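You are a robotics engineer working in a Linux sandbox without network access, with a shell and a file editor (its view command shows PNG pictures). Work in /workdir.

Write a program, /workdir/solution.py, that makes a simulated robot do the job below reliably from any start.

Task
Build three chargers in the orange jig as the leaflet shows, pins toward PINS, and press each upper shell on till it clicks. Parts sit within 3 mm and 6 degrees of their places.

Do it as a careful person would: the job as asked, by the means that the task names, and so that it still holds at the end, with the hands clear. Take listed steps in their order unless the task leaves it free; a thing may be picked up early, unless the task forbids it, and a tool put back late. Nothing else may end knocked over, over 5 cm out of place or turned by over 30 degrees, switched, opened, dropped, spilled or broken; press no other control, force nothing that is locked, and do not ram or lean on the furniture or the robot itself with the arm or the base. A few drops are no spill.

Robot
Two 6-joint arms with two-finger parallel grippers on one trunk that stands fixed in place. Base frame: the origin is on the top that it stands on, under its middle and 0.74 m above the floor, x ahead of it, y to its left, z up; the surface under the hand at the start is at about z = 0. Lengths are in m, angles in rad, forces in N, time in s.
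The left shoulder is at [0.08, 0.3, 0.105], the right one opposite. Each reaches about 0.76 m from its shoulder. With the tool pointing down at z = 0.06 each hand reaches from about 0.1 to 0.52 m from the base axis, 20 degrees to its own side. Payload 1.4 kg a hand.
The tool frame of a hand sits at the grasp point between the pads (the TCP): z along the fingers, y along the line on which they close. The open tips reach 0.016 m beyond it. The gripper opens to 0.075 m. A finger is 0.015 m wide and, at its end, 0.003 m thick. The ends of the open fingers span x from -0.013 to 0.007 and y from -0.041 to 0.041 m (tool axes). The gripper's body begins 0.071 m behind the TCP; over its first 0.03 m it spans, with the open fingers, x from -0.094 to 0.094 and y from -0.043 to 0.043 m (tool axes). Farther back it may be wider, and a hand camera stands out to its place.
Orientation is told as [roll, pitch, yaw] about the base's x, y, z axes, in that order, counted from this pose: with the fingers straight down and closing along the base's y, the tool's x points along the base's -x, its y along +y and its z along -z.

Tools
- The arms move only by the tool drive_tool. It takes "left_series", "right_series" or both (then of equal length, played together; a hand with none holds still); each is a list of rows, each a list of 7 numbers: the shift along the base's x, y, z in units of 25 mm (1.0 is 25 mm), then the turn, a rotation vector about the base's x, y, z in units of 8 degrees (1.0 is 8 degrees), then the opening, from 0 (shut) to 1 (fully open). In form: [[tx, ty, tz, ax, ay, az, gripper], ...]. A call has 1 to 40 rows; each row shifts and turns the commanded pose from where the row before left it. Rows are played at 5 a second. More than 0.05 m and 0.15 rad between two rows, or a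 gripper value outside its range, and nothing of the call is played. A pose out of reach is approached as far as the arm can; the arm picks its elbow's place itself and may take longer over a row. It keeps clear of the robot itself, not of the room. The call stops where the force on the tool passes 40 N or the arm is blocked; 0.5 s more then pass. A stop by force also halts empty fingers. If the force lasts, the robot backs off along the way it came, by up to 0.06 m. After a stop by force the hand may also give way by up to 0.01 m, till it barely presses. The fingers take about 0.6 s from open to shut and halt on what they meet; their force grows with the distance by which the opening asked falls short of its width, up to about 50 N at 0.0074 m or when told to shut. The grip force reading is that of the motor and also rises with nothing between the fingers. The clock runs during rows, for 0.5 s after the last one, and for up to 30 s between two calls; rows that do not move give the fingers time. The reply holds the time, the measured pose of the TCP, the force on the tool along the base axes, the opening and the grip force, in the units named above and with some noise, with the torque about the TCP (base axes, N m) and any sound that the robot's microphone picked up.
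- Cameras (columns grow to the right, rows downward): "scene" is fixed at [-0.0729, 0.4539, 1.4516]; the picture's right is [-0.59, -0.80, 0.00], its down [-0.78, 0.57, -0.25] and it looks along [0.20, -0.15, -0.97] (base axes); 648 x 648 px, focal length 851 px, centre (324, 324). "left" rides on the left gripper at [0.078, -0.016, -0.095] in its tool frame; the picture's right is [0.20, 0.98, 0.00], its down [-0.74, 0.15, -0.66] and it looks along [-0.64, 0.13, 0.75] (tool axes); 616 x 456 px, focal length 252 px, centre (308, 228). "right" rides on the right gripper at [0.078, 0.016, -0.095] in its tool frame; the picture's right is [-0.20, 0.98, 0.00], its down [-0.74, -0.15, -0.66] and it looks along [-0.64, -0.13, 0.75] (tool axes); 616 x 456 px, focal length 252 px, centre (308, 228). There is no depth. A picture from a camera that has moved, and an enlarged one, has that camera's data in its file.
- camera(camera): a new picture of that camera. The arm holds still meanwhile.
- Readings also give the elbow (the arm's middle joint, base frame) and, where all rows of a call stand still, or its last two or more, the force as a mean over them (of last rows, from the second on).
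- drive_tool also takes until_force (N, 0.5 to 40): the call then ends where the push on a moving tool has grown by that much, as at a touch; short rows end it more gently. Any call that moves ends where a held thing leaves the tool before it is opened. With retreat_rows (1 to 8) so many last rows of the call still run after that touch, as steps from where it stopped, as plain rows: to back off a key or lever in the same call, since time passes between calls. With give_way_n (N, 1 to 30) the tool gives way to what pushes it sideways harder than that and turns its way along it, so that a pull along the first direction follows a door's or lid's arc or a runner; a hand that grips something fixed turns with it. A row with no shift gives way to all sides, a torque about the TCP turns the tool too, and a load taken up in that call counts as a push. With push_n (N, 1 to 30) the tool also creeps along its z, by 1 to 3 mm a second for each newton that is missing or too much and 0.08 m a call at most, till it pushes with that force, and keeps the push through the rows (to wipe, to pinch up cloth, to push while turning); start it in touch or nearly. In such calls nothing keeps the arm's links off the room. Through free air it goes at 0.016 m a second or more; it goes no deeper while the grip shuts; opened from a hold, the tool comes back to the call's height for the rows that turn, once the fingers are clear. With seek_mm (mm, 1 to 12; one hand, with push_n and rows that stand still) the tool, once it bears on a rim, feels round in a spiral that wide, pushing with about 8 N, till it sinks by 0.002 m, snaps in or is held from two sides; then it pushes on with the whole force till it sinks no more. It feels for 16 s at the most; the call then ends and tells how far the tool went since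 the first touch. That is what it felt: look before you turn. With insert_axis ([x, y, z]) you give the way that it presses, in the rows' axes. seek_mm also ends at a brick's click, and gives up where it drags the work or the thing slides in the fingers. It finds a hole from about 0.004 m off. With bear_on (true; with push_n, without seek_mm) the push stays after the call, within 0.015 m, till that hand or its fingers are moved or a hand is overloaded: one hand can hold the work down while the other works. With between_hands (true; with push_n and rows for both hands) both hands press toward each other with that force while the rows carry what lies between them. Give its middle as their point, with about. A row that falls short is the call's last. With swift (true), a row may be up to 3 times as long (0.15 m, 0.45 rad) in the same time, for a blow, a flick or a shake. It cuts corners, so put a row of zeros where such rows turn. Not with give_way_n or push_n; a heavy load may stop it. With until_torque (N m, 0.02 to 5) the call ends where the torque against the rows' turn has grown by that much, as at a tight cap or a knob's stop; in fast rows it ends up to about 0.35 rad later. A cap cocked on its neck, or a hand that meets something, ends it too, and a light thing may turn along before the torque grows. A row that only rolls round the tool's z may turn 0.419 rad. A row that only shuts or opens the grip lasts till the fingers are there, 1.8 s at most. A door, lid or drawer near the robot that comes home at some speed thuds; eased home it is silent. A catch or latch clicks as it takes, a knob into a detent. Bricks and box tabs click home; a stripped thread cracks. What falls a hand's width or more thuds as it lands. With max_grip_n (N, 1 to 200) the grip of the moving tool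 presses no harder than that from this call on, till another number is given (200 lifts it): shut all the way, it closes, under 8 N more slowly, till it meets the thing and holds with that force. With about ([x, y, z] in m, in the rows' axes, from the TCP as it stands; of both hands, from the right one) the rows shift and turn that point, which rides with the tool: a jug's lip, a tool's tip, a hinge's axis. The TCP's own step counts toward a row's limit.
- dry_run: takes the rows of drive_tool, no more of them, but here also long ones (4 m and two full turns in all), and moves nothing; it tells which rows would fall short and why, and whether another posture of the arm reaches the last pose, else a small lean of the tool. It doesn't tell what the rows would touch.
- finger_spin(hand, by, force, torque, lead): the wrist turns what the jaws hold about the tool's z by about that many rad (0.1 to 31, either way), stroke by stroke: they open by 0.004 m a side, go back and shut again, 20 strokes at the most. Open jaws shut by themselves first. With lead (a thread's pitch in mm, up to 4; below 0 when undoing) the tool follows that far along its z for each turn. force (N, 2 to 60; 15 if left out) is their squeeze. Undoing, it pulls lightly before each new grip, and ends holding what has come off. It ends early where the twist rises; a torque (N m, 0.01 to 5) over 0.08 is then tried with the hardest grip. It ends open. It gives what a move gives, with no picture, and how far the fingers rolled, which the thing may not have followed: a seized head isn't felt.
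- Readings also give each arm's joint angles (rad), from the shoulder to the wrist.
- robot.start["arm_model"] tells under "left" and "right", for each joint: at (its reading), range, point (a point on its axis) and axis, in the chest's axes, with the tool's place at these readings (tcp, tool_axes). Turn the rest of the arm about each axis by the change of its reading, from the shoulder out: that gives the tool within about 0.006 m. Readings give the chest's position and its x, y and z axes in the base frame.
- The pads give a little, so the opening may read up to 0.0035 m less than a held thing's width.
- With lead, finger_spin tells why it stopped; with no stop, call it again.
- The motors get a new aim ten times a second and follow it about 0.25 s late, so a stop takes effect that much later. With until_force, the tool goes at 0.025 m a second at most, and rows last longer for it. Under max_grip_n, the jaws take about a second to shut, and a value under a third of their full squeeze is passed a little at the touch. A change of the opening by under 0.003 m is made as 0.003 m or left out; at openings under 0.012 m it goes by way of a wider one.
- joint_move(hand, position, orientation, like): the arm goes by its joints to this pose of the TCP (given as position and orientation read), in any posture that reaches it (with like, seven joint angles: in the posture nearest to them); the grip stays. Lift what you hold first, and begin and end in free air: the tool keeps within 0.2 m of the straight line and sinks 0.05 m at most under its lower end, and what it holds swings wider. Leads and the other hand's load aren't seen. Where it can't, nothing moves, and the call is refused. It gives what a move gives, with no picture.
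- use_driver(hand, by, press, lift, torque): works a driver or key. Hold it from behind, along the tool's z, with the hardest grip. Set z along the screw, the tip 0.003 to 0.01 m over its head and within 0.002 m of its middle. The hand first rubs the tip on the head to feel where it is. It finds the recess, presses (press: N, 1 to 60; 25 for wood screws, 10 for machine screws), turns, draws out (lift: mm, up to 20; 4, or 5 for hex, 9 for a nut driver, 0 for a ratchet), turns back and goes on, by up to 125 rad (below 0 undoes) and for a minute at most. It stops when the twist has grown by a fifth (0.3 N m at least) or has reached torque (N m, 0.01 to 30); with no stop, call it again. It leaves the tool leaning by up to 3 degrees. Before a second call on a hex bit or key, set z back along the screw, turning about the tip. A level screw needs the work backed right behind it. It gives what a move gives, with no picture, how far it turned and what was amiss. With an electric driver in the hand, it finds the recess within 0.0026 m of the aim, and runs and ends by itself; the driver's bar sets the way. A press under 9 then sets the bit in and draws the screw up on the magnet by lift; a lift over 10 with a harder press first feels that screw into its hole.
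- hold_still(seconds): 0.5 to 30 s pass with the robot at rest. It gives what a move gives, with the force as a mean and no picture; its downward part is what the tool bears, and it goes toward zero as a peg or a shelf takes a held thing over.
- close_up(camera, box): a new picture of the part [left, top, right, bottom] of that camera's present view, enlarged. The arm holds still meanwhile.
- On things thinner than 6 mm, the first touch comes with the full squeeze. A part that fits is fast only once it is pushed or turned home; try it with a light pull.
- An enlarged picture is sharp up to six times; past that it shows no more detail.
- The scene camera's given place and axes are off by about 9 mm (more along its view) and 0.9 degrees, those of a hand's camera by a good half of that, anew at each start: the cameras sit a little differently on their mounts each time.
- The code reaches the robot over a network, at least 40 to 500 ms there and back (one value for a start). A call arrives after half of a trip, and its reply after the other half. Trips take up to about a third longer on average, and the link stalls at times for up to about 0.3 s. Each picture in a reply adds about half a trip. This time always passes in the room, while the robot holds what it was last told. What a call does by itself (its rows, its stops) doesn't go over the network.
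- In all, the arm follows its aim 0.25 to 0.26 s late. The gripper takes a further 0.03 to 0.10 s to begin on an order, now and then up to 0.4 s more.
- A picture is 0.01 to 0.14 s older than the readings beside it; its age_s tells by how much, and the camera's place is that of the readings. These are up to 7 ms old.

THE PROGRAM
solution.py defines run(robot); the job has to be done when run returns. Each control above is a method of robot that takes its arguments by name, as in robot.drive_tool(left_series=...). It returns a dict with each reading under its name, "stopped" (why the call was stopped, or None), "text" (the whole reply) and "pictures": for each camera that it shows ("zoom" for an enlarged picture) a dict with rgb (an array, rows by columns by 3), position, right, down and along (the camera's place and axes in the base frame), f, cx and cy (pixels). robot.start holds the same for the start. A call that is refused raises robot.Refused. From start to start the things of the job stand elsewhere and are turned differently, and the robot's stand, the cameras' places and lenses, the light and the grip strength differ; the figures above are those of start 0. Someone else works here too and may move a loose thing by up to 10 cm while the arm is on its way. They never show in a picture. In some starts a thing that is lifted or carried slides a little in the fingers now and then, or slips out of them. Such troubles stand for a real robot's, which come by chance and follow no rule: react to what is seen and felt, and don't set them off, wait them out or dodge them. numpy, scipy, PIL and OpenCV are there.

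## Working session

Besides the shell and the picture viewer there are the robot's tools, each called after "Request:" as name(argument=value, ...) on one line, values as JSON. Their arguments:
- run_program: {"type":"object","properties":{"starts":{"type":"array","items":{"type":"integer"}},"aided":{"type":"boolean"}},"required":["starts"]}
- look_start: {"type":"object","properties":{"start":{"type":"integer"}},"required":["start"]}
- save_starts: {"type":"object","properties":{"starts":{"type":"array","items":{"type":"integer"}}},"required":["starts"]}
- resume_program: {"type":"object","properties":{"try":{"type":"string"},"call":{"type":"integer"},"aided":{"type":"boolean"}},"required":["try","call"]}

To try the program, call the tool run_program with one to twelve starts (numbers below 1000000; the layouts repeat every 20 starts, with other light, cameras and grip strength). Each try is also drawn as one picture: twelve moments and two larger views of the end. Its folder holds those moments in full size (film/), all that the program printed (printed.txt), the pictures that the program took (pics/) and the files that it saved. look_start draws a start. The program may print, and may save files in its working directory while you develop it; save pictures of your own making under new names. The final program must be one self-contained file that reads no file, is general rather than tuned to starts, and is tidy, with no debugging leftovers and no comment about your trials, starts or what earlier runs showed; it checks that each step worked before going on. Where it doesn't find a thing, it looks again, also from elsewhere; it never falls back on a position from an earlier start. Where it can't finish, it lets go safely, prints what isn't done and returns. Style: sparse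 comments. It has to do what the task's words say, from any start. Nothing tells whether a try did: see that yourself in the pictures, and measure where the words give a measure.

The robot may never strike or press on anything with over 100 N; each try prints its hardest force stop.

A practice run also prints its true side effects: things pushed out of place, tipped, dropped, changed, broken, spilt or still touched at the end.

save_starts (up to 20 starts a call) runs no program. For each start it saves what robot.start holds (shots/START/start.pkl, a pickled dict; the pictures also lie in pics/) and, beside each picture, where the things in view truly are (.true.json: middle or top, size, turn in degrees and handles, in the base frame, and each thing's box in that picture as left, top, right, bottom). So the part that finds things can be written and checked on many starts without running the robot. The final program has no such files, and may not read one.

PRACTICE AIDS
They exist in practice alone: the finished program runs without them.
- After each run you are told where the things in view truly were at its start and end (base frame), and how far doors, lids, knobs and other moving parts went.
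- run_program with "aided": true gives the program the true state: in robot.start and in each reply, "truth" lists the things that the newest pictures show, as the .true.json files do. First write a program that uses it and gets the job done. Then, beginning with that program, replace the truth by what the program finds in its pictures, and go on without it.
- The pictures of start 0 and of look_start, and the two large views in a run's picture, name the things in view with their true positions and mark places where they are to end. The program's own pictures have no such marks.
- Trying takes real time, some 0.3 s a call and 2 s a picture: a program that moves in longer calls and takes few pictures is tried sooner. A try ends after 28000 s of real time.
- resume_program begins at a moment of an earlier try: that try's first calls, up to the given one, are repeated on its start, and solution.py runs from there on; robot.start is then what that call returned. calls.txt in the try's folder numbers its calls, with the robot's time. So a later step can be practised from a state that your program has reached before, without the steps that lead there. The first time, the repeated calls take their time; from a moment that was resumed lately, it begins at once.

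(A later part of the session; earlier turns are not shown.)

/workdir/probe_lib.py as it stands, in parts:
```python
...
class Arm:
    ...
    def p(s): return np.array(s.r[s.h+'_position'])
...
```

```bash
cd /workdir && cat kin.py probe_lib.py dev.py mont.py calib.py
```

```text
class Chain:
    """An arm's kinematics, from the model that the robot gives at the start."""

    JOINTS = [0, 1, 3, 4, 5, 6]

    def __init__(self, model, chest):
        self.rest = np.array(model["at"])[self.JOINTS]
        self.low, self.high = np.array(model["range"])[self.JOINTS].T
        self.points = put(chest, np.array(model["point"])[self.JOINTS] * 1000)
        self.axes = unit(np.array(model["axis"])[self.JOINTS]) @ chest[:3, :3].T
        self.tool = chest @ frame(np.array(model["tcp"]) * 1000, model["tool_axes"])

    def forward(self, q, slopes=False):
        T, spots = np.eye(4), []
        for point, axis, angle in zip(self.points, self.axes, q - self.rest):
            spots.append((put(T, point), T[:3, :3] @ axis))
            step = np.eye(4)
            step[:3, :3] = cv2.Rodrigues(axis * angle)[0]
            step[:3, 3] = point - step[:3, :3] @ point
            T = T @ step
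        T = T @ self.tool
        if not slopes:
            return T
        points, axes = np.array(spots).transpose(1, 0, 2)
        return T, np.vstack([np.cross(axes, T[:3, 3] - points).T, axes.T])

    def solve(self, goal, q):
        """Joint angles for a tool pose, and by how much (mm) they miss it."""
        weight = np.array([1, 1, 1, 200, 200, 200])
        for _ in range(25):
            T, J = self.forward(q, True)
            miss = shift_between(T, goal) * weight
            if np.linalg.norm(miss) < 0.01:
                break
            J = J * weight[:, None]
            step = np.linalg.solve(J.T @ J + 30 * np.eye(6), J.T @ miss)
            q = np.clip(q + step / max(1, 2.5 * np.abs(step).max()), self.low, self.high)
        return q, np.linalg.norm(miss)
import numpy as np, time, pickle, json
from PIL import Image
from scipy.spatial.transform import Rotation as Rot
np.set_printoptions(precision=4,suppress=True,linewidth=170)
R0=np.diag([-1.,1,-1])
LOG=open('log.txt','w')
T0=time.time()
def log(*a): print(f'{time.time()-T0:.1f}',*a,file=LOG,flush=True)
class Arm:
    def __init__(s,robot,h):
        s.robot,s.h=robot,h; s.r=robot.start; s.g=1; s.n=0
        s.cp=s.p.copy(); s.cR=s.R
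    @property
    def p(s): return np.array(s.r[s.h+'_position'])
    @property
    def R(s): return Rot.from_euler('xyz',s.r[s.h+'_orientation'])
    def go(s,p,rpy,g=None,step=0.035,extra=1,**kw):
        if g is not None: s.g=g
        R=Rot.from_euler('xyz',rpy); dp=np.array(p)-s.cp; dr=(R*s.cR.inv()).as_rotvec()
        n=int(max(1,np.ceil(np.linalg.norm(dp)/step),np.ceil(np.linalg.norm(dr)/0.12)))
        rows=[list(dp/n/0.025)+list(np.degrees(dr)/n/8)+[s.g]]*n+[[0]*6+[s.g]]*extra
        s.r=s.robot.drive_tool(**{s.h+'_series':[[float(v) for v in r] for r in rows]},**kw)
        s.cp=np.array(p,float); s.cR=R
        log(s.h,'go',np.array(p),np.array(rpy),'->',s.p,s.r[s.h+'_orientation'],s.r[s.h+'_force'],s.r[s.h+'_width'],s.r['stopped'])
        ex=[l for l in s.r['text'].split('\n') if not l.startswith(('left_','right_','chest','time_s')) and 'joints allow' not in l]
        if ex: log('   TEXT',ex)
        if np.linalg.norm(s.p-s.cp)>0.009 or (s.R*s.cR.inv()).magnitude()>0.05: s.cp=s.p; s.cR=s.R; log('   resync')
        return s.r
    def pic(s,name,at=None,z=None,box=None):
        if at is not None:
            c=s.cam(); d=np.array(at)-c[0]; v=c[1]@d; u=251.7*v[:2]/v[2]+[308,228]
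            w,h=308/z,228/z
            u=np.clip(u,[w,h],[616-w,456-h])
            box=[u[0]-w,u[1]-h,u[0]+w,u[1]+h]
        if box is not None:
            r=s.robot.close_up(camera=s.h,box=[int(round(b)) for b in box]); p=r['pictures']['zoom']
        else:
            r=s.robot.camera(camera=s.h); p=r['pictures'][s.h]
        p=dict(p); p['reading']={k:v for k,v in s.r.items() if k not in('pictures','text')}; p['truth']=r.get('truth'); p['cmd']=(s.cp,s.cR.as_matrix())
        pickle.dump(p,open(name+'.pkl','wb')); Image.fromarray(p['rgb']).save(name+'.png'); return p
    def cam(s):
        k=1 if s.h=='left' else -1
        T=s.R.as_matrix()@R0
        A=np.array([[.2*k,.98,0],[-.74,.15*k,-.66],[-.64,.13*k,.75]])
        return s.p+T@[0.078,-.016*k,-.095], A@T.T

def scene_zoom(robot,name,c,w,A=None):
    P=robot.start['pictures']['scene']; d=np.array(c)-P['position']; u=P['f']*np.array([d@P['right'],d@P['down']])/(d@P['along'])+324
    u=np.clip(u,w,648-w)
    r=robot.close_up(camera='scene',box=[int(u[0]-w),int(u[1]-w),int(u[0]+w),int(u[1]+w)]); p=dict(r['pictures']['zoom'])
    if A: p['reading']={k:v for k,v in A.r.items() if k not in('pictures','text')}
    pickle.dump(p,open(name+'.pkl','wb')); Image.fromarray(p['rgb']).save(name+'.png')
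from vis import *
import pickle
from PIL import Image
from mont import mont
np.set_printoptions(precision=3,suppress=True,linewidth=170)
def load(f):
    raw=pickle.load(open(f,'rb')); p=Picture(raw); p.raw=raw; return p
def rectify(pic,T,xr,yr,z,s=8,grid=5):
    xs=np.arange(xr[0],xr[1],1/s); ys=np.arange(yr[1],yr[0],-1/s)
    X,Y=np.meshgrid(xs,ys); uv=pic.project(put(T,np.stack([X,Y,np.full_like(X,z)],-1)))
    im=cv2.remap(pic.rgb,uv.astype(np.float32),None,cv2.INTER_CUBIC)
    if grid:
        o=im.copy()
        for x in np.arange(np.ceil(xr[0]/grid)*grid,xr[1],grid):
            u=int(round((x-xr[0])*s)); cv2.line(o,(u,0),(u,len(ys)),(255,0,0),1); cv2.putText(im,f'{x:.0f}',(u+1,10),0,0.35,(255,255,0),1)
        for y in np.arange(np.ceil(yr[0]/grid)*grid,yr[1],grid):
            v=int(round((yr[1]-y)*s)); cv2.line(o,(0,v),(len(xs),v),(255,0,0),1); cv2.putText(im,f'{y:.0f}',(0,v-1),0,0.35,(255,255,0),1)
        im=cv2.addWeighted(im,0.7,o,0.3,0)
    return im
def pnp(pic,obj,px,T0):
    from scipy.optimize import least_squares
    f=lambda x:(pic.project(put(T0@pose(x[:3],x[3:]),obj))-np.array(px)).ravel()
    r=least_squares(f,np.zeros(6),x_scale=[1,1,1,.01,.01,.01]); return T0@pose(r.x[:3],r.x[3:]),np.abs(r.fun).max()
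def overlay(pic,scene,s=1,ks=None,gap=5,wire=False,gamma=1):
    im=cv2.resize(pic.rgb,None,fx=s,fy=s,interpolation=cv2.INTER_CUBIC)
    if gamma!=1: im=(255*(im/255.)**gamma).astype(np.uint8)
    for k in (range(len(scene)) if ks is None else ks):
        if not len(scene[k][0].edges): continue
        if wire:
            uv=edge_points(pic,*scene[k],gap)[1]; ok=np.ones(len(uv),bool)
        else:
            pts,uv,n,st,e=visible_edges(pic,scene,k,gap)
            if not len(uv): continue
            at,q=edge_hits(pic,uv,n,st,2); ok=((np.abs(at)<1.0)&(q>0)).any(1)
        for u,o in zip(uv,ok):
            cv2.circle(im,tuple(int(round(v*16)) for v in ((u+.5)*s-.5)),14,(0,255,255) if o else (255,0,0),-1,cv2.LINE_AA,4)
    return im
import sys, numpy as np
from PIL import Image
def mont(files,cols,out,scale=1):
    ims=[Image.open(f).convert('RGB') if isinstance(f,str) else Image.fromarray(f) for f in files]
    if scale!=1: ims=[i.resize((int(i.width*scale),int(i.height*scale)),Image.LANCZOS) for i in ims]
    w=max(i.width for i in ims); h=max(i.height for i in ims)
    M=Image.new('RGB',(w*cols,h*((len(ims)+cols-1)//cols)))
    for k,i in enumerate(ims): M.paste(i,(k%cols*w,k//cols*h))
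    M.save(out)
if __name__=='__main__': mont(sys.argv[4:],int(sys.argv[2]),sys.argv[1],float(sys.argv[3]))
from dev import *
def coarse(pic,shape,T,ang=0.12,extra=[],roll=0.08,zs=(1,)):
    # search camera rotation
    ed=visible_edges(pic,[(shape,T)]+extra,0,10)
    st=3/pic.f*max(1,pic.f/400); maps=step_maps(pic,2.0*max(1,pic.f/400))
    a=np.arange(-ang,ang+1e-9,st); c=put(T,shape.centre); P=[]
    for r in np.linspace(-roll,roll,7):
      for z in zs:
        T1=pose(c*z)@pose(turn=unit(c)*r)@pose(-c)@T
        g=np.array([(i,j,0) for i in a for j in a]); M=np.tile(np.eye(4),(len(g),1,1)); M[:,:3,:3]=Rot.from_rotvec(g).as_matrix(); P.append(M@T1)
    P=np.concatenate(P); s=score_poses(pic,maps,ed,P); return P[s.argmax()],s.max()
def fit1(pic,shape,T,reaches=(10,6,3,2),extra=[],sig=(20,20,20,.2,.2,.2)):
    C=pose(shape.centre)
    mod=lambda x:[(shape,T@C@pose(x[:3],x[3:])@inv(C))]+extra
    x,cov,sh=fit([pic],mod,np.zeros(6),lambda x:x/np.array(sig),[0],reaches)
    return mod(x)[0][1],sh[0]
def fitdims(views,make,par,free,reaches=(4,3,2,2),extra=lambda p:[],perpic=False,group=None,psig=None):
    par=dict(par); Ts=[v[1] for v in views]; n=len(free)
    group=group or list(range(len(views))); G=max(group)+1
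    for reach in reaches:
        def build(pic):
            mk=(lambda p:make(p,pic)) if perpic else make
            S=mk(par); E=S.edges; dE=[]
            for k in free:
                s=mk({**par,k:par[k]+0.01})
                F=np.vstack([s.edges,s.edges[:,[3,4,5,0,1,2,6,7,8,9,10,11,12]]])
                j=np.linalg.norm(E[:,None,:6]-F[None,:,:6],axis=2).argmin(1); d=(F[j,:6]-E[:,:6])/0.01; d[np.abs(d).max(1)>20]=0; dE.append(d)
            return S,E,dE
        B=None; Ms=[]
        for (pic,_),T,i in zip(views,Ts,group):
            if B is None or perpic: B=build(pic)
            S,E,dE=B
            m=Match(pic,[(S,T)]+extra(pic),0,reach,5)
            a,b=E[:,:3],E[:,3:6]; d=b-a
            t=np.clip(((m.pts[:,None]-a)*d).sum(2)/(d*d).sum(1),0,1); dist=np.linalg.norm(a+t[...,None]*d-m.pts[:,None],axis=2)
            tan=pic.project(put(T,b))-pic.project(put(T,a)); dist+=5*np.abs(m.normal@unit(tan).T)
            e=dist.argmin(1); t=t[np.arange(len(e)),e][:,None]
            J=np.zeros((len(e),n+6*G))
            for k in range(n):
                dp=dE[k][e,:3]*(1-t)+dE[k][e,3:]*t
                J[:,k]=((pic.project(put(T,m.pts+dp*1e-3))-m.uv)*m.normal).sum(1)/1e-3
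            for k in range(6):
                x=np.zeros(6); x[k]=1e-5; J[:,n+6*i+k]=m.moved(T@pose(x[:3],x[3:]))/1e-5
            Ms.append((m,J))
        x=np.zeros(n+6*G)
        for blur in np.geomspace(.6*reach,max(.6,.15*reach),8):
            H=np.diag(np.r_[np.full(n,1e-1),np.tile(1/np.array(psig or [5,5,5,.1,.1,.1])**2,G)]); g=np.zeros(len(x)); rs=[]
            for m,J in Ms:
                miss=m.at-(J@x)[:,None]; like=m.quality*np.exp(-.5*(miss/blur)**2); tot=like.sum(1)
                r=(like*miss).sum(1)/(tot+1e-9); w=m.worth*tot/(tot+.15)/blur**2
                H+=J.T@(J*w[:,None]); g+=J.T@(w*r); rs.append((np.sqrt((w*r*r).sum()/w.sum()),(tot>.2).mean()))
            x+=np.linalg.solve(H,g)
        for k,f in enumerate(free): par[f]+=x[k]
        Ts=[T@pose(x[n+6*i:n+6*i+3],x[n+6*i+3:n+6*i+6]) for i,T in zip(group,Ts)]
    sd=np.sqrt(np.diag(np.linalg.inv(H)))
    print(' '.join(f'{f}={par[f]:.2f}({sd[k]:.2f})' for k,f in enumerate(free))); print('rms/share',' '.join(f'{a:.2f}/{b:.2f}' for a,b in rs))
    return par,[(v[0],T) for v,T in zip(views,Ts)]
def truthT(pic,name,i=0,T=None):
    t=[t for t in (T or pic.raw['truth']) if t['name']==name][i]
    return inv(pic.told)@flat(t['centre'][0]*1000,t['centre'][1]*1000,4,np.radians(t['yaw']+90))
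```

```bash
cd /workdir && cat c_jig.py c_small.py c3.py c4.py c7.py
```

```text
from calib import *
OR=(200,100,50); BK=(40,40,42)
def make(p):
    S=[Solid(box((-p['PX'],p['PX']),(-p['PY'],p['PY']),(-p['PZ'],0)),OR,bevel=0.5)]
    for b in (-1,0,1):
        for sx in (-1,1):
            for sy in (-1,1):
                prof=[(0,0),(p['t'],0),(p['t'],p['h']),(p['cw'],p['h']),(0,p['h']-p['ch'])]
                S.append(Solid([(sx*x,b*p['pitch']+sy*(p['iy']+u),z) for u,z in prof for x in (p['sx0'],p['sx1'])],BK,(25,25,27)))
                S.append(Solid([(sx*(p['ix']+u),b*p['pitch']+sy*y,z) for u,z in prof for y in (p['ey0'],p['ey1'])],BK,(25,25,27)))
    return Shape(S)
par=dict(PX=73,PY=116,PZ=10,t=4,h=16,cw=2,ch=4,pitch=77,iy=24,ix=56.5,sx0=39.5,sx1=60.5,ey0=16.5,ey1=24.1)
if __name__=='__main__':
    S=make(par); views=[]
    J9=flat(319,40,10,-0.02)
    for f in ['scene_jig','jig_0_full','jig_1_full','jig_2_full','jig_0_z','jig_1_z','jig_2_z']:
        p=load(f'runs/005_start9/{f}.pkl'); T=inv(p.told)@J9
        if f.endswith('_z'): T=views[int(f[4])+1][1]
        else: T,s=coarse(p,S,T,ang=0.02 if 'scene' in f else .12,zs=(.94,1,1.06))
        T,sh=fit1(p,S,T); print(f,sh,twist(inv(J9)@p.told@T)); views.append((p,T))
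    par,views=fitdims(views,make,par,[k for k in par if k not in('pitch',)],reaches=(6,4,3,2,2))
    pickle.dump((par,[v[1] for v in views]),open('tmp/jig.pkl','wb'))
    S=make(par); mont([overlay(views[i][0],[(S,views[i][1])],1.5,gamma=.6) for i in (1,4,5,6)],2,'tmp/a.png')
from calib import *
TRAY=Shape([Solid(box((-300,300),(-300,300),(-4,0)),(45,45,50),track=False)])
TRAY2=Shape([Solid(box((-300,300),(-300,300),(-4,0)),(55,62,80),track=False)])
def rod(c,r,x0,x1,n=12):
    return [(x,c[0]+r*np.cos(a),c[1]+r*np.sin(a)) for x in (x0,x1) for a in (np.arange(n)+.5)*2*np.pi/n]
def port(p):
    return Shape([Solid(box((-p['X'],p['X']),(-p['Y'],p['Y']),(0,p['H'])),(55,105,185),(28,58,120),bevel=(.5,p['bb'])),
      Solid(box((-p['X']-p['ux'],-p['X']),(-p['uy'],p['uy']),(p['uz0'],p['uz1'])),(110,115,130),(25,25,25))])
def pin(p):
    return Shape([Solid(box((-p['X'],p['X']),(-p['Y'],p['Y']),(0,p['H'])),(125,125,132),(85,75,65),bevel=(.5,p['bb']))]+
      [Solid(box((p['gx0'],p['gx1']),(s*p['gy0'],s*p['gy1']),(p['H'],p['H']+.2)),(120,85,20),(120,85,20)) for s in(-1,1)]+
      [Solid(rod((s*p['py'],p['pz']),p['pr'],p['X'],p['px']),(130,130,130),(115,115,115)) for s in(-1,1)])
def heat(p):
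    return Shape([Solid(box((-p['X'],p['X']),(-p['Y'],p['Y']),(0,p['H'])),(160,160,160),(55,62,80),bevel=(p['b'],0))])
def upper(p):
    return Shape([Solid(box((-p['X'],p['X']),(-p['Y'],p['Y']),(0,p['H'])),(215,215,210),(125,125,122),bevel=(.3,0)),
      Solid([(x,y,z) for x,y in [(p['t0'],0),(p['t1'],p['ty']),(p['t1'],-p['ty'])] for z in(p['H'],p['H']+.05)],(50,95,195),(50,95,195))])
def board(p):
    return Shape([Solid(box((-p['X'],p['X']),(-p['Y'],p['Y']),(0,p['t'])),(205,185,115),(90,85,50)),
      Solid(box((p['a0'],p['a1']),(p['b0'],p['b1']),(p['t'],p['h'])),(45,43,38),(95,90,40)),
      Solid(box((p['c0'],p['c1']),(p['d0'],p['d1']),(p['h'],p['h2'])),(240,230,100),(200,190,80))])
PAR=dict(port=dict(X=6,Y=9,H=20,ux=2,uy=7,uz0=8,uz1=15),pin=dict(X=6,Y=16,H=20,gx0=-4,gx1=2,gy0=7.5,gy1=11.5,py=9.5,pz=11,pr=2,px=24.5),heat=dict(X=12,Y=20,H=17),
 upper=dict(X=55.5,Y=23,H=17,t0=-40,t1=-26,ty=8),board=dict(X=38,Y=20,t=1.6,a0=-14,a1=4,b0=-11,b1=7,h=15,h2=15.3,c0=-10,c1=1,d0=-7,d1=3))
from c_small import *
def can(x,y,r,z0,z1,n=10): return [(x+r*np.cos(a),y+r*np.sin(a),z) for z in (z0,z1) for a in np.arange(n)*2*np.pi/n]
def board(p):
    c=p['c']
    return Shape([Solid(box((-p['X'],p['X']),(-p['Y'],p['Y']),(0,p['t'])),(205,190,125),(90,85,50)),
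      Solid(box((p['a0'],p['a1']),(p['b0'],p['b1']),(p['t'],p['h']-1)),(110,110,55),(90,88,40)),
      Solid(box((p['a0']+c,p['a1']-c),(p['b0']+c,p['b1']-c),(p['h']-1,p['h'])),(45,43,40),(45,43,40)),
      Solid(box((p['c0'],p['c1']),(p['d0'],p['d1']),(p['h'],p['h2'])),(240,230,110),(220,210,90)),
      Solid(box((p['u0'],p['u1']),(p['v0'],p['v1']),(p['t'],p['uh'])),(45,43,42),(30,30,30)),
      Solid(box((p['w0'],p['w1']),(p['x0'],p['x1']),(p['t'],p['uh'])),(45,43,42),(30,30,30)),
      Solid(box((-20,4),(-10.7,4.7),(p['t'],4)),(45,43,42),(30,30,30),track=False),
      Solid(box((-11,4.5),(-17.5,-14.5),(p['t'],8)),(40,110,210),(40,110,210),track=False),
      Solid(box((-32.5,-26.5),(-.5,2.5),(p['t'],8)),(40,110,210),(40,110,210),track=False),
      Solid(can(15,10,2.3,1.6,11),(60,70,80),track=False),
      Solid(can(-31,10.5,4.7,1.6,15),(30,120,105),track=False),Solid(can(27,-3,4.7,1.6,17.6),(60,50,65),track=False),Solid(can(21,-13,4.7,1.6,17.6),(60,50,65),track=False)])
par=dict(X=38,Y=20,t=1.6,a0=-16.2,a1=0,b0=-12,b1=6,c=.7,h=15,h2=16,c0=-13.3,c1=-2.8,d0=-8.5,d1=2.5,u0=11.5,u1=18,v0=-4.5,v1=4.5,uh=5,w0=-10.3,w1=-4,x0=11.7,x1=16.3)
if __name__=='__main__':
    vs=pickle.load(open('tmp/bo.pkl','rb')); views=[vs[i] for i in (0,2,3,5)]
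    for p,T in views: p.T=T
    ex=lambda p:[(TRAY,p.T)]
    par,views=fitdims(views,board,par,[k for k in par if k not in('Y',)],reaches=(8,5,3,2,2),extra=ex)
    o=[overlay(p,[(board(par),T)]+ex(p),ks=[0],gap=4) for p,T in views[:3]]
    mont(o+['runs/007_start10/side_up.png','runs/007_start10/side_jig.png','runs/007_start10/own_1_full.png'],3,'tmp/a.png')
from calib import *
DK=(45,45,43)
def fingers(p,pic):
    w=pic.raw['reading'][pic.hand+'_width']*1000/2; S=[]
    for s in (-1,1):
        tip=[(x,s*(w+y),16) for x in (7,p['tx']) for y in (0,p['tt'])]
        knee=[(7+p['nk'],s*(w+p['ki']),p['kz']),(7+p['nk'],s*(w+p['ko']),p['kz']),(p['kx'],s*(w+p['ki']),p['kz']),(p['kx'],s*(w+p['ko']),p['kz'])]
        base=[(7+p['nb'],s*(w+p['bi']),p['bz']),(7+p['nb'],s*(w+p['bo']),p['bz']),(p['bx'],s*(w+p['bi']),p['bz']),(p['bx'],s*(w+p['bo']),p['bz'])]
        S+=[Solid(tip+knee,DK,DK),Solid(knee+base,DK,DK)]
    S.append(Solid(box((-60,12),(-w-28,w+28),(-100,p['bz'])),DK,DK,track=False))
    return Shape(S)
par=dict(tx=-8,tt=3,nk=0,ki=0.3,ko=7.5,kz=-9,kx=-36,nb=0,bi=3,bo=23,bz=-50,bx=-85)
def mount(pic):
    r=pic.raw['reading']; h=pic.hand
    T=np.eye(4); T[:3,:3]=Rot.from_euler('xyz',r[h+'_orientation']).as_matrix()@np.diag([-1,1,-1]); T[:3,3]=np.array(r[h+'_position'])*1000
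    return inv(pic.told)@T
if __name__=='__main__':
    views=[];group=[]
    for gi,(run,h,fs) in enumerate([('007_start10','right',['own_0','own_1','own_3','own_5','own_6']),('006_start9','left',['own_0','own_1','own_3','own_5']),('007_start10','left',['jg_0','jg_3','jg_5'])]):
        T=None
        for f in fs:
            p=load(f'runs/{run}/{f}_full.pkl'); p.hand=h
            if T is None:
                T0=mount(p); print(twist(inv(T0))); S=fingers(par,p); T,sh=fit1(p,S,T0,(16,12,8,5),sig=(5,5,5,.01,.01,.01)); print(sh,twist(inv(T0)@T))
            views.append((p,T)); group.append(gi)
    for k in (0,1,2,3,4,6,7):
        p=load(f'runs/007_start10/fing_{k}.pkl'); p.hand='right'; S=fingers(par,p); T0=mount(p)
        T,s=coarse(p,S,T0,ang=.025); T,sh=fit1(p,S,T,(16,12,8),sig=(5,5,5,.03,.03,.03)); print(k,sh,twist(inv(T0)@T)); views.append((p,T)); group.append(group[-1]+1)
    par,views=fitdims(views,fingers,par,[k for k in par if k not in('bz',)],reaches=(12,8,5,3,2),perpic=True,group=group,psig=[3,3,3,.01,.01,.01])
    for i in (0,5,9): print(twist(inv(mount(views[i][0]))@views[i][1]))
    pickle.dump((par,views),open('tmp/fi.pkl','wb'))
    mont([overlay(p,[(fingers(par,p),T)],s=1 if p.f<300 else .7,gamma=.6) for p,T in [views[i] for i in (0,2,6,13,15,17)]],3,'tmp/b.png')
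from c4 import *
import calib
par=dict(tx=-7,tt=3,nk=0,ki=0.5,ko=7.5,kz=-11,kx=-37,nb=0,bi=2.5,bo=22,bz=-48,bx=-85)
views=[];group=[];T0s=[]
def add(ps):
    p=ps[0]; T0=mount(p); S=fingers(par,p)
    best=None
    T,sh=fit1(p,S,T0,(20,14,9,5),sig=(4,4,4,.003,.003,.003))
    if sh[0]<.4: return
    g=len(T0s); T0s.append(T0)
    for p in ps: views.append((p,T)); group.append(g)
for h in ('left','right'):
    ps=[load(f'runs/008_start10/f{h}_{k}_{z}.pkl') for k in range(4) for z in ('full','z')]
    for p in ps: p.hand=h
    add(ps)
for s in range(20):
    d=pickle.load(open(f'shots/{s}/start.pkl','rb'))
    for h in ('left','right'):
        p=Picture(d['pictures'][h]); p.raw=dict(reading=d); p.hand=h; add([p])
print(len(T0s))
for it in range(3):
    par,views=fitdims(views,fingers,par,[k for k in par if k not in('bz','nk','nb','kx','bx')]+(['kx','bx','nk','nb'] if it else []),reaches=(5,3,2),perpic=True,group=group,psig=[3,3,3,.001,.001,.001])
    off=np.array([twist(inv(T0s[g])@views[group.index(g)][1]) for g in range(len(T0s))]); print(off.mean(0),off.std(0))
pickle.dump((par,views),open('tmp/fi2.pkl','wb'))
mont([overlay(p,[(fingers(par,p),T)],s=1,gamma=.6) for p,T in [views[i] for i in (1,5,7,9,11,12)]],3,'tmp/b.png')
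```

```bash
cd /workdir && ls runs runs/006_start9 runs/007_start10 | head -150; python mont.py tmp/a.png 3 0.8 runs/006_start9/panel{1,2,3,4,5,6,7,8,9}.png
```

```text
runs:
002_start1
003_start9
004_start9
005_start9
006_start9
007_start10
008_start10

runs/006_start9:
bo_0_full.pkl
bo_0_full.png
bo_0_z.pkl
bo_0_z.png
bo_1_full.pkl
bo_1_full.png
bo_1_z.pkl
bo_1_z.png
bo_2_full.pkl
bo_2_full.png
bo_2_z.pkl
bo_2_z.png
calls.txt
film
film.png
fing_0_z.pkl
fing_0_z.png
fing_1_z.pkl
fing_1_z.png
fing_2_z.pkl
fing_2_z.png
fing_3_z.pkl
fing_3_z.png
fing_4_z.pkl
fing_4_z.png
fing_5_z.pkl
fing_5_z.png
fing_6_z.pkl
fing_6_z.png
fing_7_z.pkl
fing_7_z.png
jg_0_full.pkl
jg_0_full.png
jg_1_full.pkl
jg_1_full.png
jg_2_full.pkl
jg_2_full.png
jg_3_a.pkl
jg_3_a.png
jg_3_full.pkl
jg_3_full.png
jg_4_a.pkl
jg_4_a.png
jg_4_full.pkl
jg_4_full.png
jg_5_a.pkl
jg_5_a.png
jg_5_full.pkl
jg_5_full.png
leaf_full.pkl
leaf_full.png
log.txt
lopin_0_full.pkl
lopin_0_full.png
lopin_0_z.pkl
lopin_0_z.png
lopin_1_full.pkl
lopin_1_full.png
lopin_1_z.pkl
lopin_1_z.png
lopin_2_full.pkl
lopin_2_full.png
lopin_2_z.pkl
lopin_2_z.png
lopin_3_full.pkl
lopin_3_full.png
lopin_3_z.pkl
lopin_3_z.png
lousb_0_full.pkl
lousb_0_full.png
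lousb_0_z.pkl
lousb_0_z.png
lousb_1_full.pkl
lousb_1_full.png
lousb_1_z.pkl
lousb_1_z.png
lousb_2_full.pkl
lousb_2_full.png
lousb_2_z.pkl
lousb_2_z.png
lousb_3_full.pkl
lousb_3_full.png
lousb_3_z.pkl
lousb_3_z.png
own_0_full.pkl
own_0_full.png
own_1_full.pkl
own_1_full.png
own_2_full.pkl
own_2_full.png
own_3_full.pkl
own_3_full.png
own_4_full.pkl
own_4_full.png
own_5_full.pkl
own_5_full.png
own_6_full.pkl
own_6_full.png
own_7_full.pkl
own_7_full.png
panel1.pkl
panel1.png
panel2.pkl
panel2.png
panel3.pkl
panel3.png
panel4.pkl
panel4.png
panel5.pkl
panel5.png
panel6.pkl
panel6.png
panel7.pkl
panel7.png
panel8.pkl
panel8.png
panel9.pkl
panel9.png
pics
printed.txt
scene.pkl
solution.py

runs/007_start10:
bo_0_full.pkl
bo_0_full.png
bo_0_z.pkl
bo_0_z.png
bo_1_full.pkl
bo_1_full.png
bo_1_z.pkl
bo_1_z.png
bo_2_full.pkl
bo_2_full.png
bo_2_z.pkl
bo_2_z.png
calls.txt
film
film.png
fing_0.pkl
```

View /workdir/tmp/a.png

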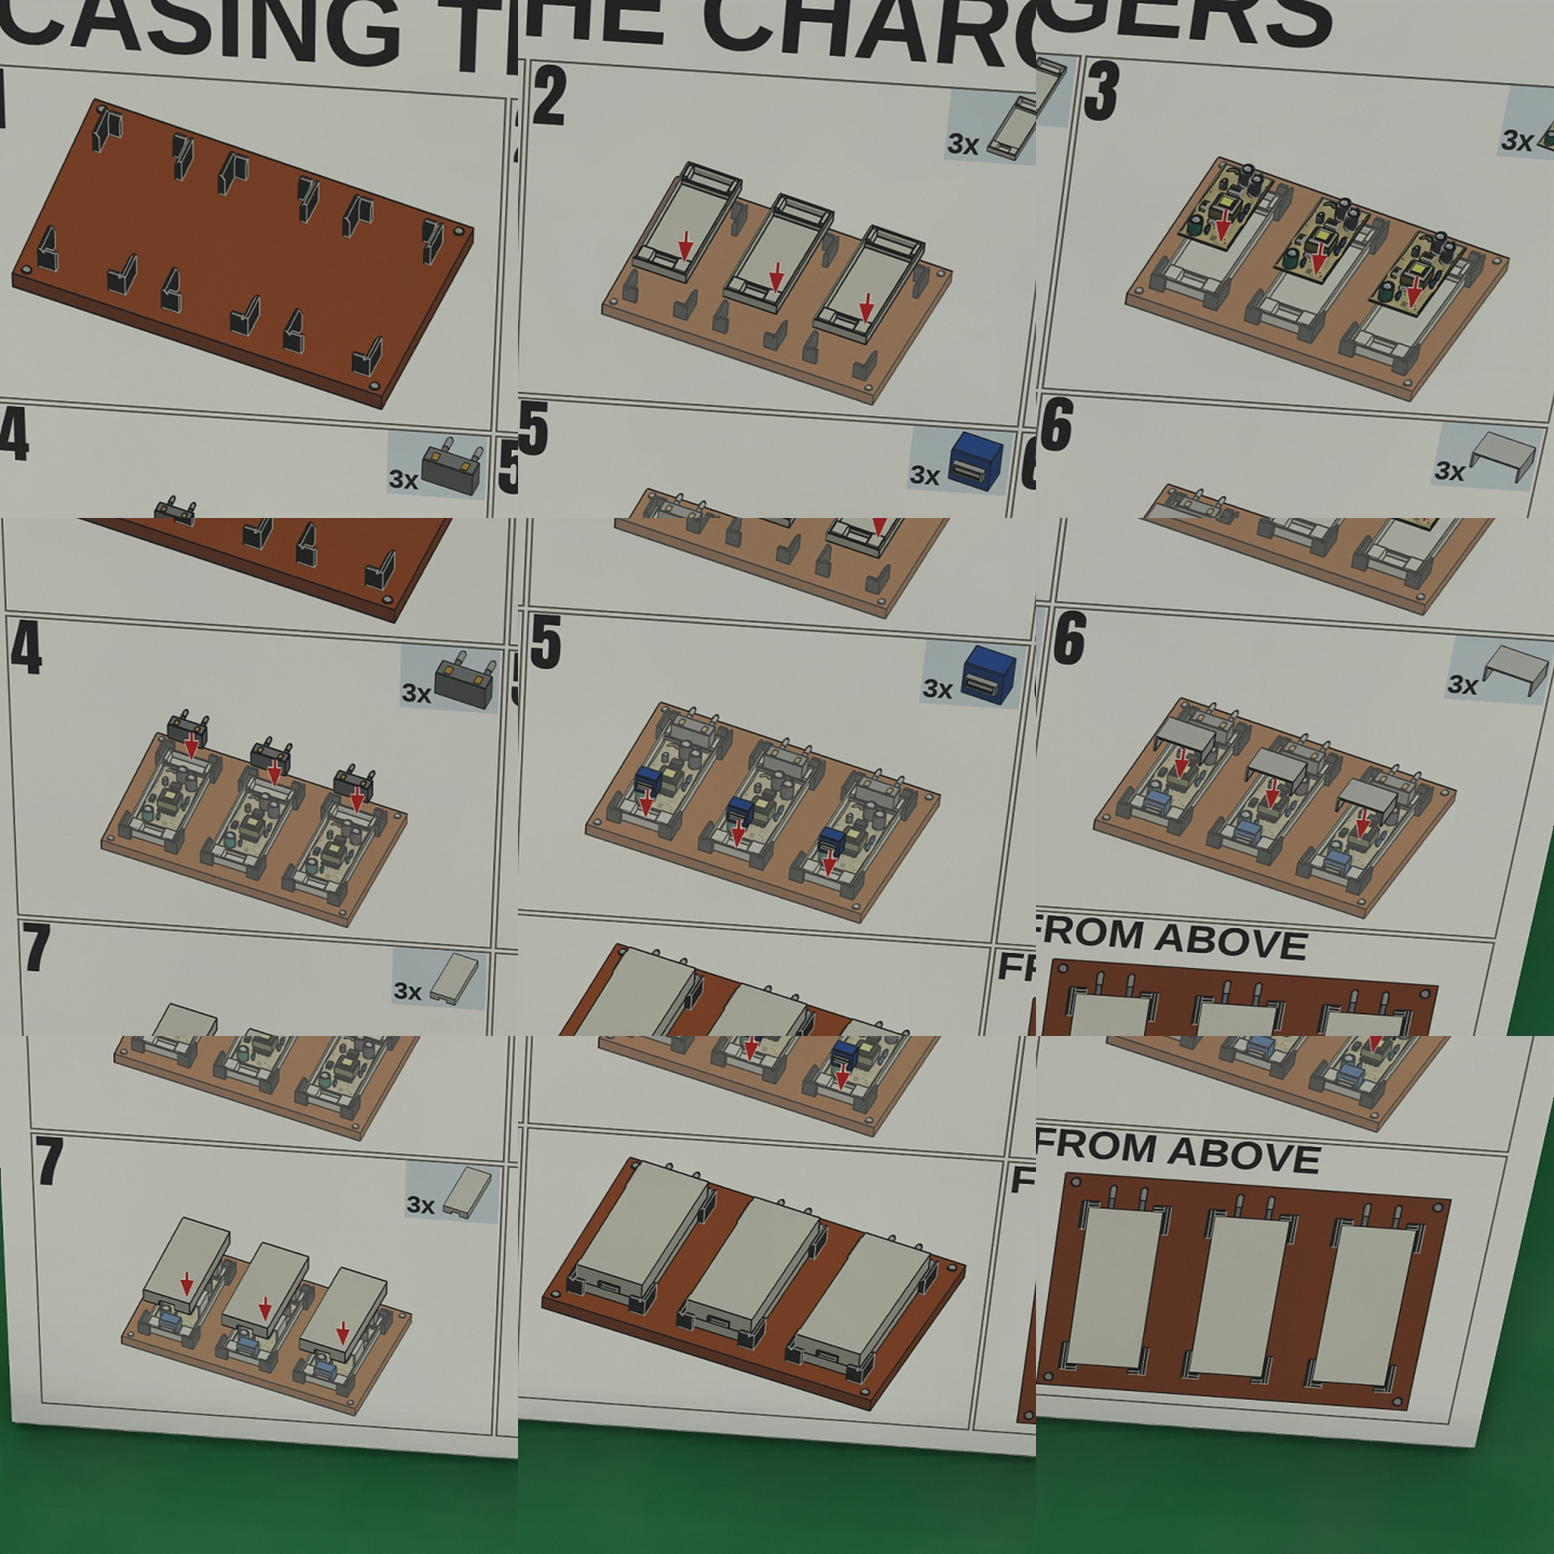

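View /workdir/start0/pics/000_scene.png

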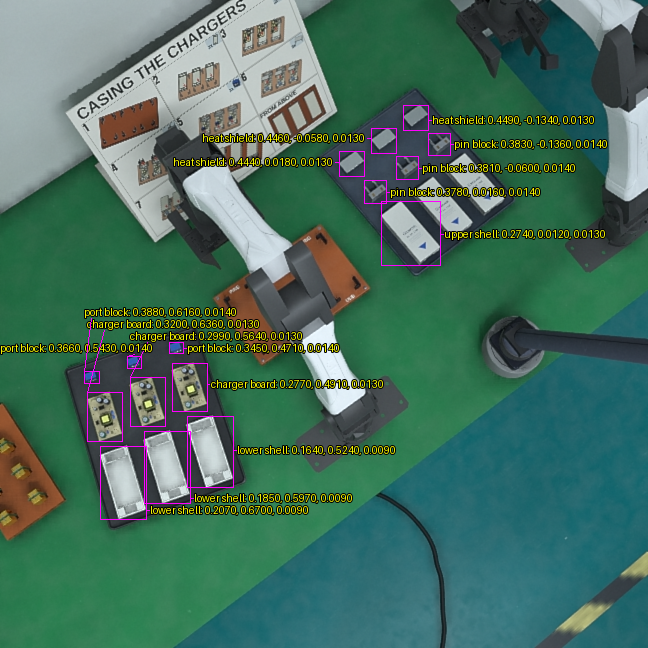

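```bash
cd /workdir && python -c "
from PIL import Image
im=Image.open('runs/006_start9/panel6.png'); print(im.size)
im.crop((60,200,540,520)).resize((1920,1280),Image.BICUBIC).point(lambda v:min(255,int(v*1.3))).save('tmp/a.png')
"; ls runs/003_start9 runs/007_start10 runs/008_start10 | tr '\n' ' '
```

```text
(648, 648)
runs/003_start9: calls.txt film film.png p0.png p1.png p2.png p3.png p4.png p5.png p6.png p7.png p8.png pics printed.txt solution.py z0.png  runs/007_start10: bo_0_full.pkl bo_0_full.png bo_0_z.pkl bo_0_z.png bo_1_full.pkl bo_1_full.png bo_1_z.pkl bo_1_z.png bo_2_full.pkl bo_2_full.png bo_2_z.pkl bo_2_z.png calls.txt film film.png fing_0.pkl fing_0.png fing_1.pkl fing_1.png fing_2.pkl fing_2.png fing_3.pkl fing_3.png fing_4.pkl fing_4.png fing_5.pkl fing_5.png fing_6.pkl fing_6.png fing_7.pkl fing_7.png jg_0_a.pkl jg_0_a.png jg_0_full.pkl jg_0_full.png jg_1_a.pkl jg_1_a.png jg_1_full.pkl jg_1_full.png jg_2_a.pkl jg_2_a.png jg_2_full.pkl jg_2_full.png jg_3_a.pkl jg_3_a.png jg_3_full.pkl jg_3_full.png jg_4_a.pkl jg_4_a.png jg_4_full.pkl jg_4_full.png jg_5_a.pkl jg_5_a.png jg_5_full.pkl jg_5_full.png jg_6_a.pkl jg_6_a.png jg_6_full.pkl jg_6_full.png log.txt lopin_0_full.pkl lopin_0_full.png lopin_0_z.pkl lopin_0_z.png lopin_1_full.pkl lopin_1_full.png lopin_1_z.pkl lopin_1_z.png lopin_2_full.pkl lopin_2_full.png lopin_2_z.pkl lopin_2_z.png own_0_full.pkl own_0_full.png own_1_full.pkl own_1_full.png own_2_full.pkl own_2_full.png own_3_full.pkl own_3_full.png own_4_full.pkl own_4_full.png own_5_full.pkl own_5_full.png own_6_full.pkl own_6_full.png own_7_full.pkl own_7_full.png pics printed.txt side_jig.pkl side_jig.png side_up.pkl side_up.png solution.py  runs/008_start10: calls.txt data.pkl film film.png fleft_0_full.pkl fleft_0_full.png fleft_0_z.pkl fleft_0_z.png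 fleft_1_full.pkl fleft_1_full.png fleft_1_z.pkl fleft_1_z.png fleft_2_full.pkl fleft_2_full.png fleft_2_z.pkl fleft_2_z.png fleft_3_full.pkl fleft_3_full.png fleft_3_z.pkl fleft_3_z.png fright_0_full.pkl fright_0_full.png fright_0_z.pkl fright_0_z.png fright_1_full.pkl fright_1_full.png fright_1_z.pkl fright_1_z.png fright_2_full.pkl fright_2_full.png fright_2_z.pkl fright_2_z.png fright_3_full.pkl fright_3_full.png fright_3_z.pkl fright_3_z.png g0.pkl g0.png g1.pkl g1.png g10.pkl g10.png g11.pkl g11.png g2.pkl g2.png g3.pkl g3.png g4.pkl g4.png g5.pkl g5.png g6.pkl g6.png g7.pkl g7.png g8.pkl g8.png g9.pkl g9.png log.txt pics printed.txt s0.pkl s0.png s1.pkl s1.png s10.pkl s10.png s11.pkl s11.png s12.pkl s12.png s13.pkl s13.png s14.pkl s14.png s15.pkl s15.png s16.pkl s16.png s17.pkl s17.png s18.pkl s18.png s19.pkl s19.png s2.pkl s2.png s20.pkl s20.png s21.pkl s21.png s22.pkl s22.png s23.pkl s23.png s24.pkl s24.png s25.pkl s25.png s26.pkl s26.png s27.pkl s27.png s28.pkl s28.png s29.pkl s29.png s3.pkl s3.png s30.pkl s30.png s31.pkl s31.png s32.pkl s32.png s33.pkl s33.png s34.pkl s34.png s35.pkl s35.png s36.pkl s36.png s37.pkl s37.png s38.pkl s38.png s39.pkl s39.png s4.pkl s4.png s40.pkl s40.png s5.pkl s5.png s6.pkl s6.png s7.pkl s7.png s8.pkl s8.png s9.pkl s9.png solution.py 
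```

View /workdir/tmp/a.png

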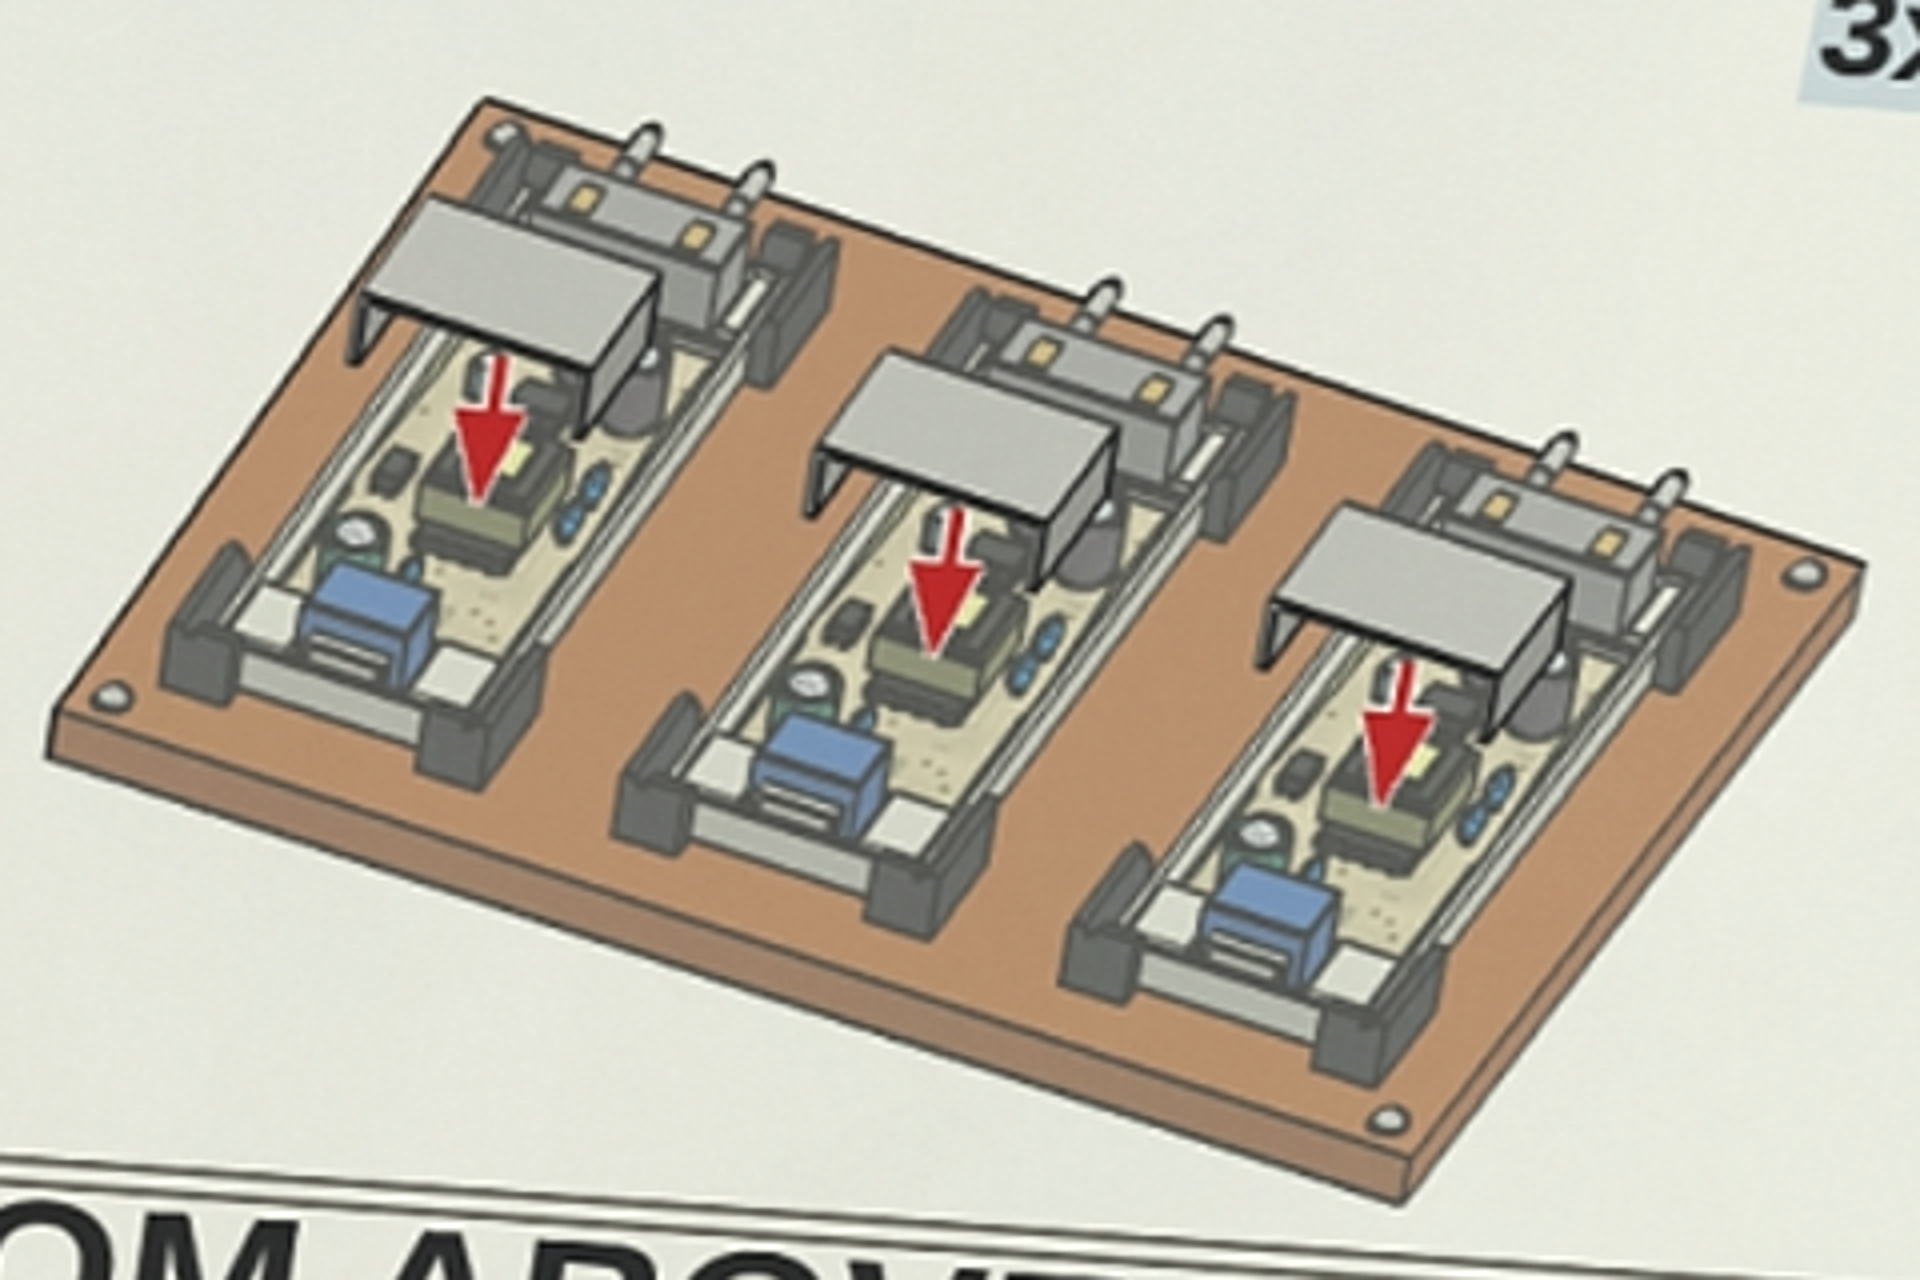

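```bash
cd /workdir && cat > tmp/sh.py <<'E'
import numpy as np
from scipy.optimize import least_squares
P=[((77.8,117.9,0),(485,100)),((77.8,-117.9,0),(1865,566)),((-72,-117.9,0),(1408,1158)),((-72,117.9,0),(55,712)),
((-72,117.9,-12),(47,757)),((-72,-117.9,-12),(1401,1205)),((77.8,-117.9,-12),(1857,612)),
((45.6,87.5,22),(583,198)),((45.6,68.5,22),(695,236)),((45.6,9.5,22),(1043,352)),((45.6,-9.5,22),(1156,388)),((45.6,-68.5,22),(1495,505)),((45.6,-87.5,22),(1608,542)),
((-52.4,69,22),(409,632)),((-52.4,-9,22),(860,785)),((-52.4,-87,22),(1309,934)),((-40.8,69,22),(438,595)),((-40.8,-9,22),(890,747)),((-40.8,-87,22),(1339,896)),
((-60,-105.5,0),(1378,1087)),((-60,-27.5,0),(931,940)),((-60,50.5,0),(480,790))]
X=np.array([p[0] for p in P],float); U=np.array([p[1] for p in P],float)
def pr(m,X):
    M=np.r_[m,1].reshape(3,4); h=np.c_[X,np.ones(len(X))]@M.T; return h[:,:2]/h[:,2:]
A=np.linalg.lstsq(np.c_[X,np.ones(len(X))],U,rcond=None)[0].T
r=least_squares(lambda m:np.r_[(pr(m,X)-U).ravel(),m[10]*1e4],np.r_[A.ravel(),0,0,0],x_scale='jac'); print(np.round(r.fun,1)); m=r.x; print(m)
S={78:[(432,195),(661,274),(591,372),(361,293)],0:[(888,351),(1117,428),(1047,524),(817,447)],-78:[(1343,501),(1568,578),(1499,675),(1272,598)]}
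T={78:(479,503),0:(934,657),-78:(1382,805)}
for y in S:
    q=least_squares(lambda v:(pr(m,np.array([(v[0]+a*v[2],y+b*v[3],v[1]) for a,b in[(1,1),(1,-1),(-1,-1),(-1,1)]]))-S[y]).ravel(),[0,50,12,20]); print(q.x,np.round(q.fun,1))
    q=least_squares(lambda v:(pr(m,np.array([(v[0],y,v[1])]))-T[y]).ravel(),[0,5]); print('  tip',q.x)
E
python tmp/sh.py
```

```text
[ 0.4 -3.1  0.8 -2.9  1.8  0.2 -0.6 -1.6  1.8  1.9  0.3  0.1 -0.8  0.4
  0.1  0.8  0.3  0.6 -0.8  1.6 -2.6  3.   2.2  1.9 -0.6  2.1 -2.8  4.6
 -1.2  2.  -1.6  2.   1.6 -5.2  2.9 -6.4  3.2 -5.9 -2.9  1.2 -1.6  0.7
 -0.1  1.9 -1.8]
[ 2.81599832e+00 -5.85183513e+00  4.63658970e-01  9.47344986e+02
 -4.12758182e+00 -1.97257614e+00 -4.19532441e+00  6.48787417e+02
 -1.51140865e-04 -5.66626740e-05 -1.78870820e-04]
[-4.39597011 55.61556833 11.89302194 19.48481354] [-1.1  0.5  0.3 -1.   0.2 -0.7  0.5  1.2]
  tip [-5.64134387  4.14235182]
[-5.43398211 56.64925852 11.73614761 19.60726195] [-0.6 -0.3  0.2  0.1 -0.3  0.   0.6  0.2]
  tip [-5.17318376  3.09638591]
[-6.08918379 57.82590779 11.783311   19.50890611] [ 0.1  1.   1.7  0.3 -1.4 -1.3 -0.4 -0.1]
  tip [-6.30633447  4.77697952]
```

```bash
cd /workdir && cat > tmp/sh2.py <<'E'
import sys; sys.path.insert(0,'.')
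import numpy as np, cv2
from PIL import Image
im=np.array(Image.open('runs/006_start9/panel6.png').convert('RGB')).astype(np.float32)
g=im.mean(2)
Image.fromarray(im.astype(np.uint8)).resize((1296,1296),Image.BICUBIC).save('tmp/b.png')
E
python tmp/sh2.py
```

```text
(no output)
```

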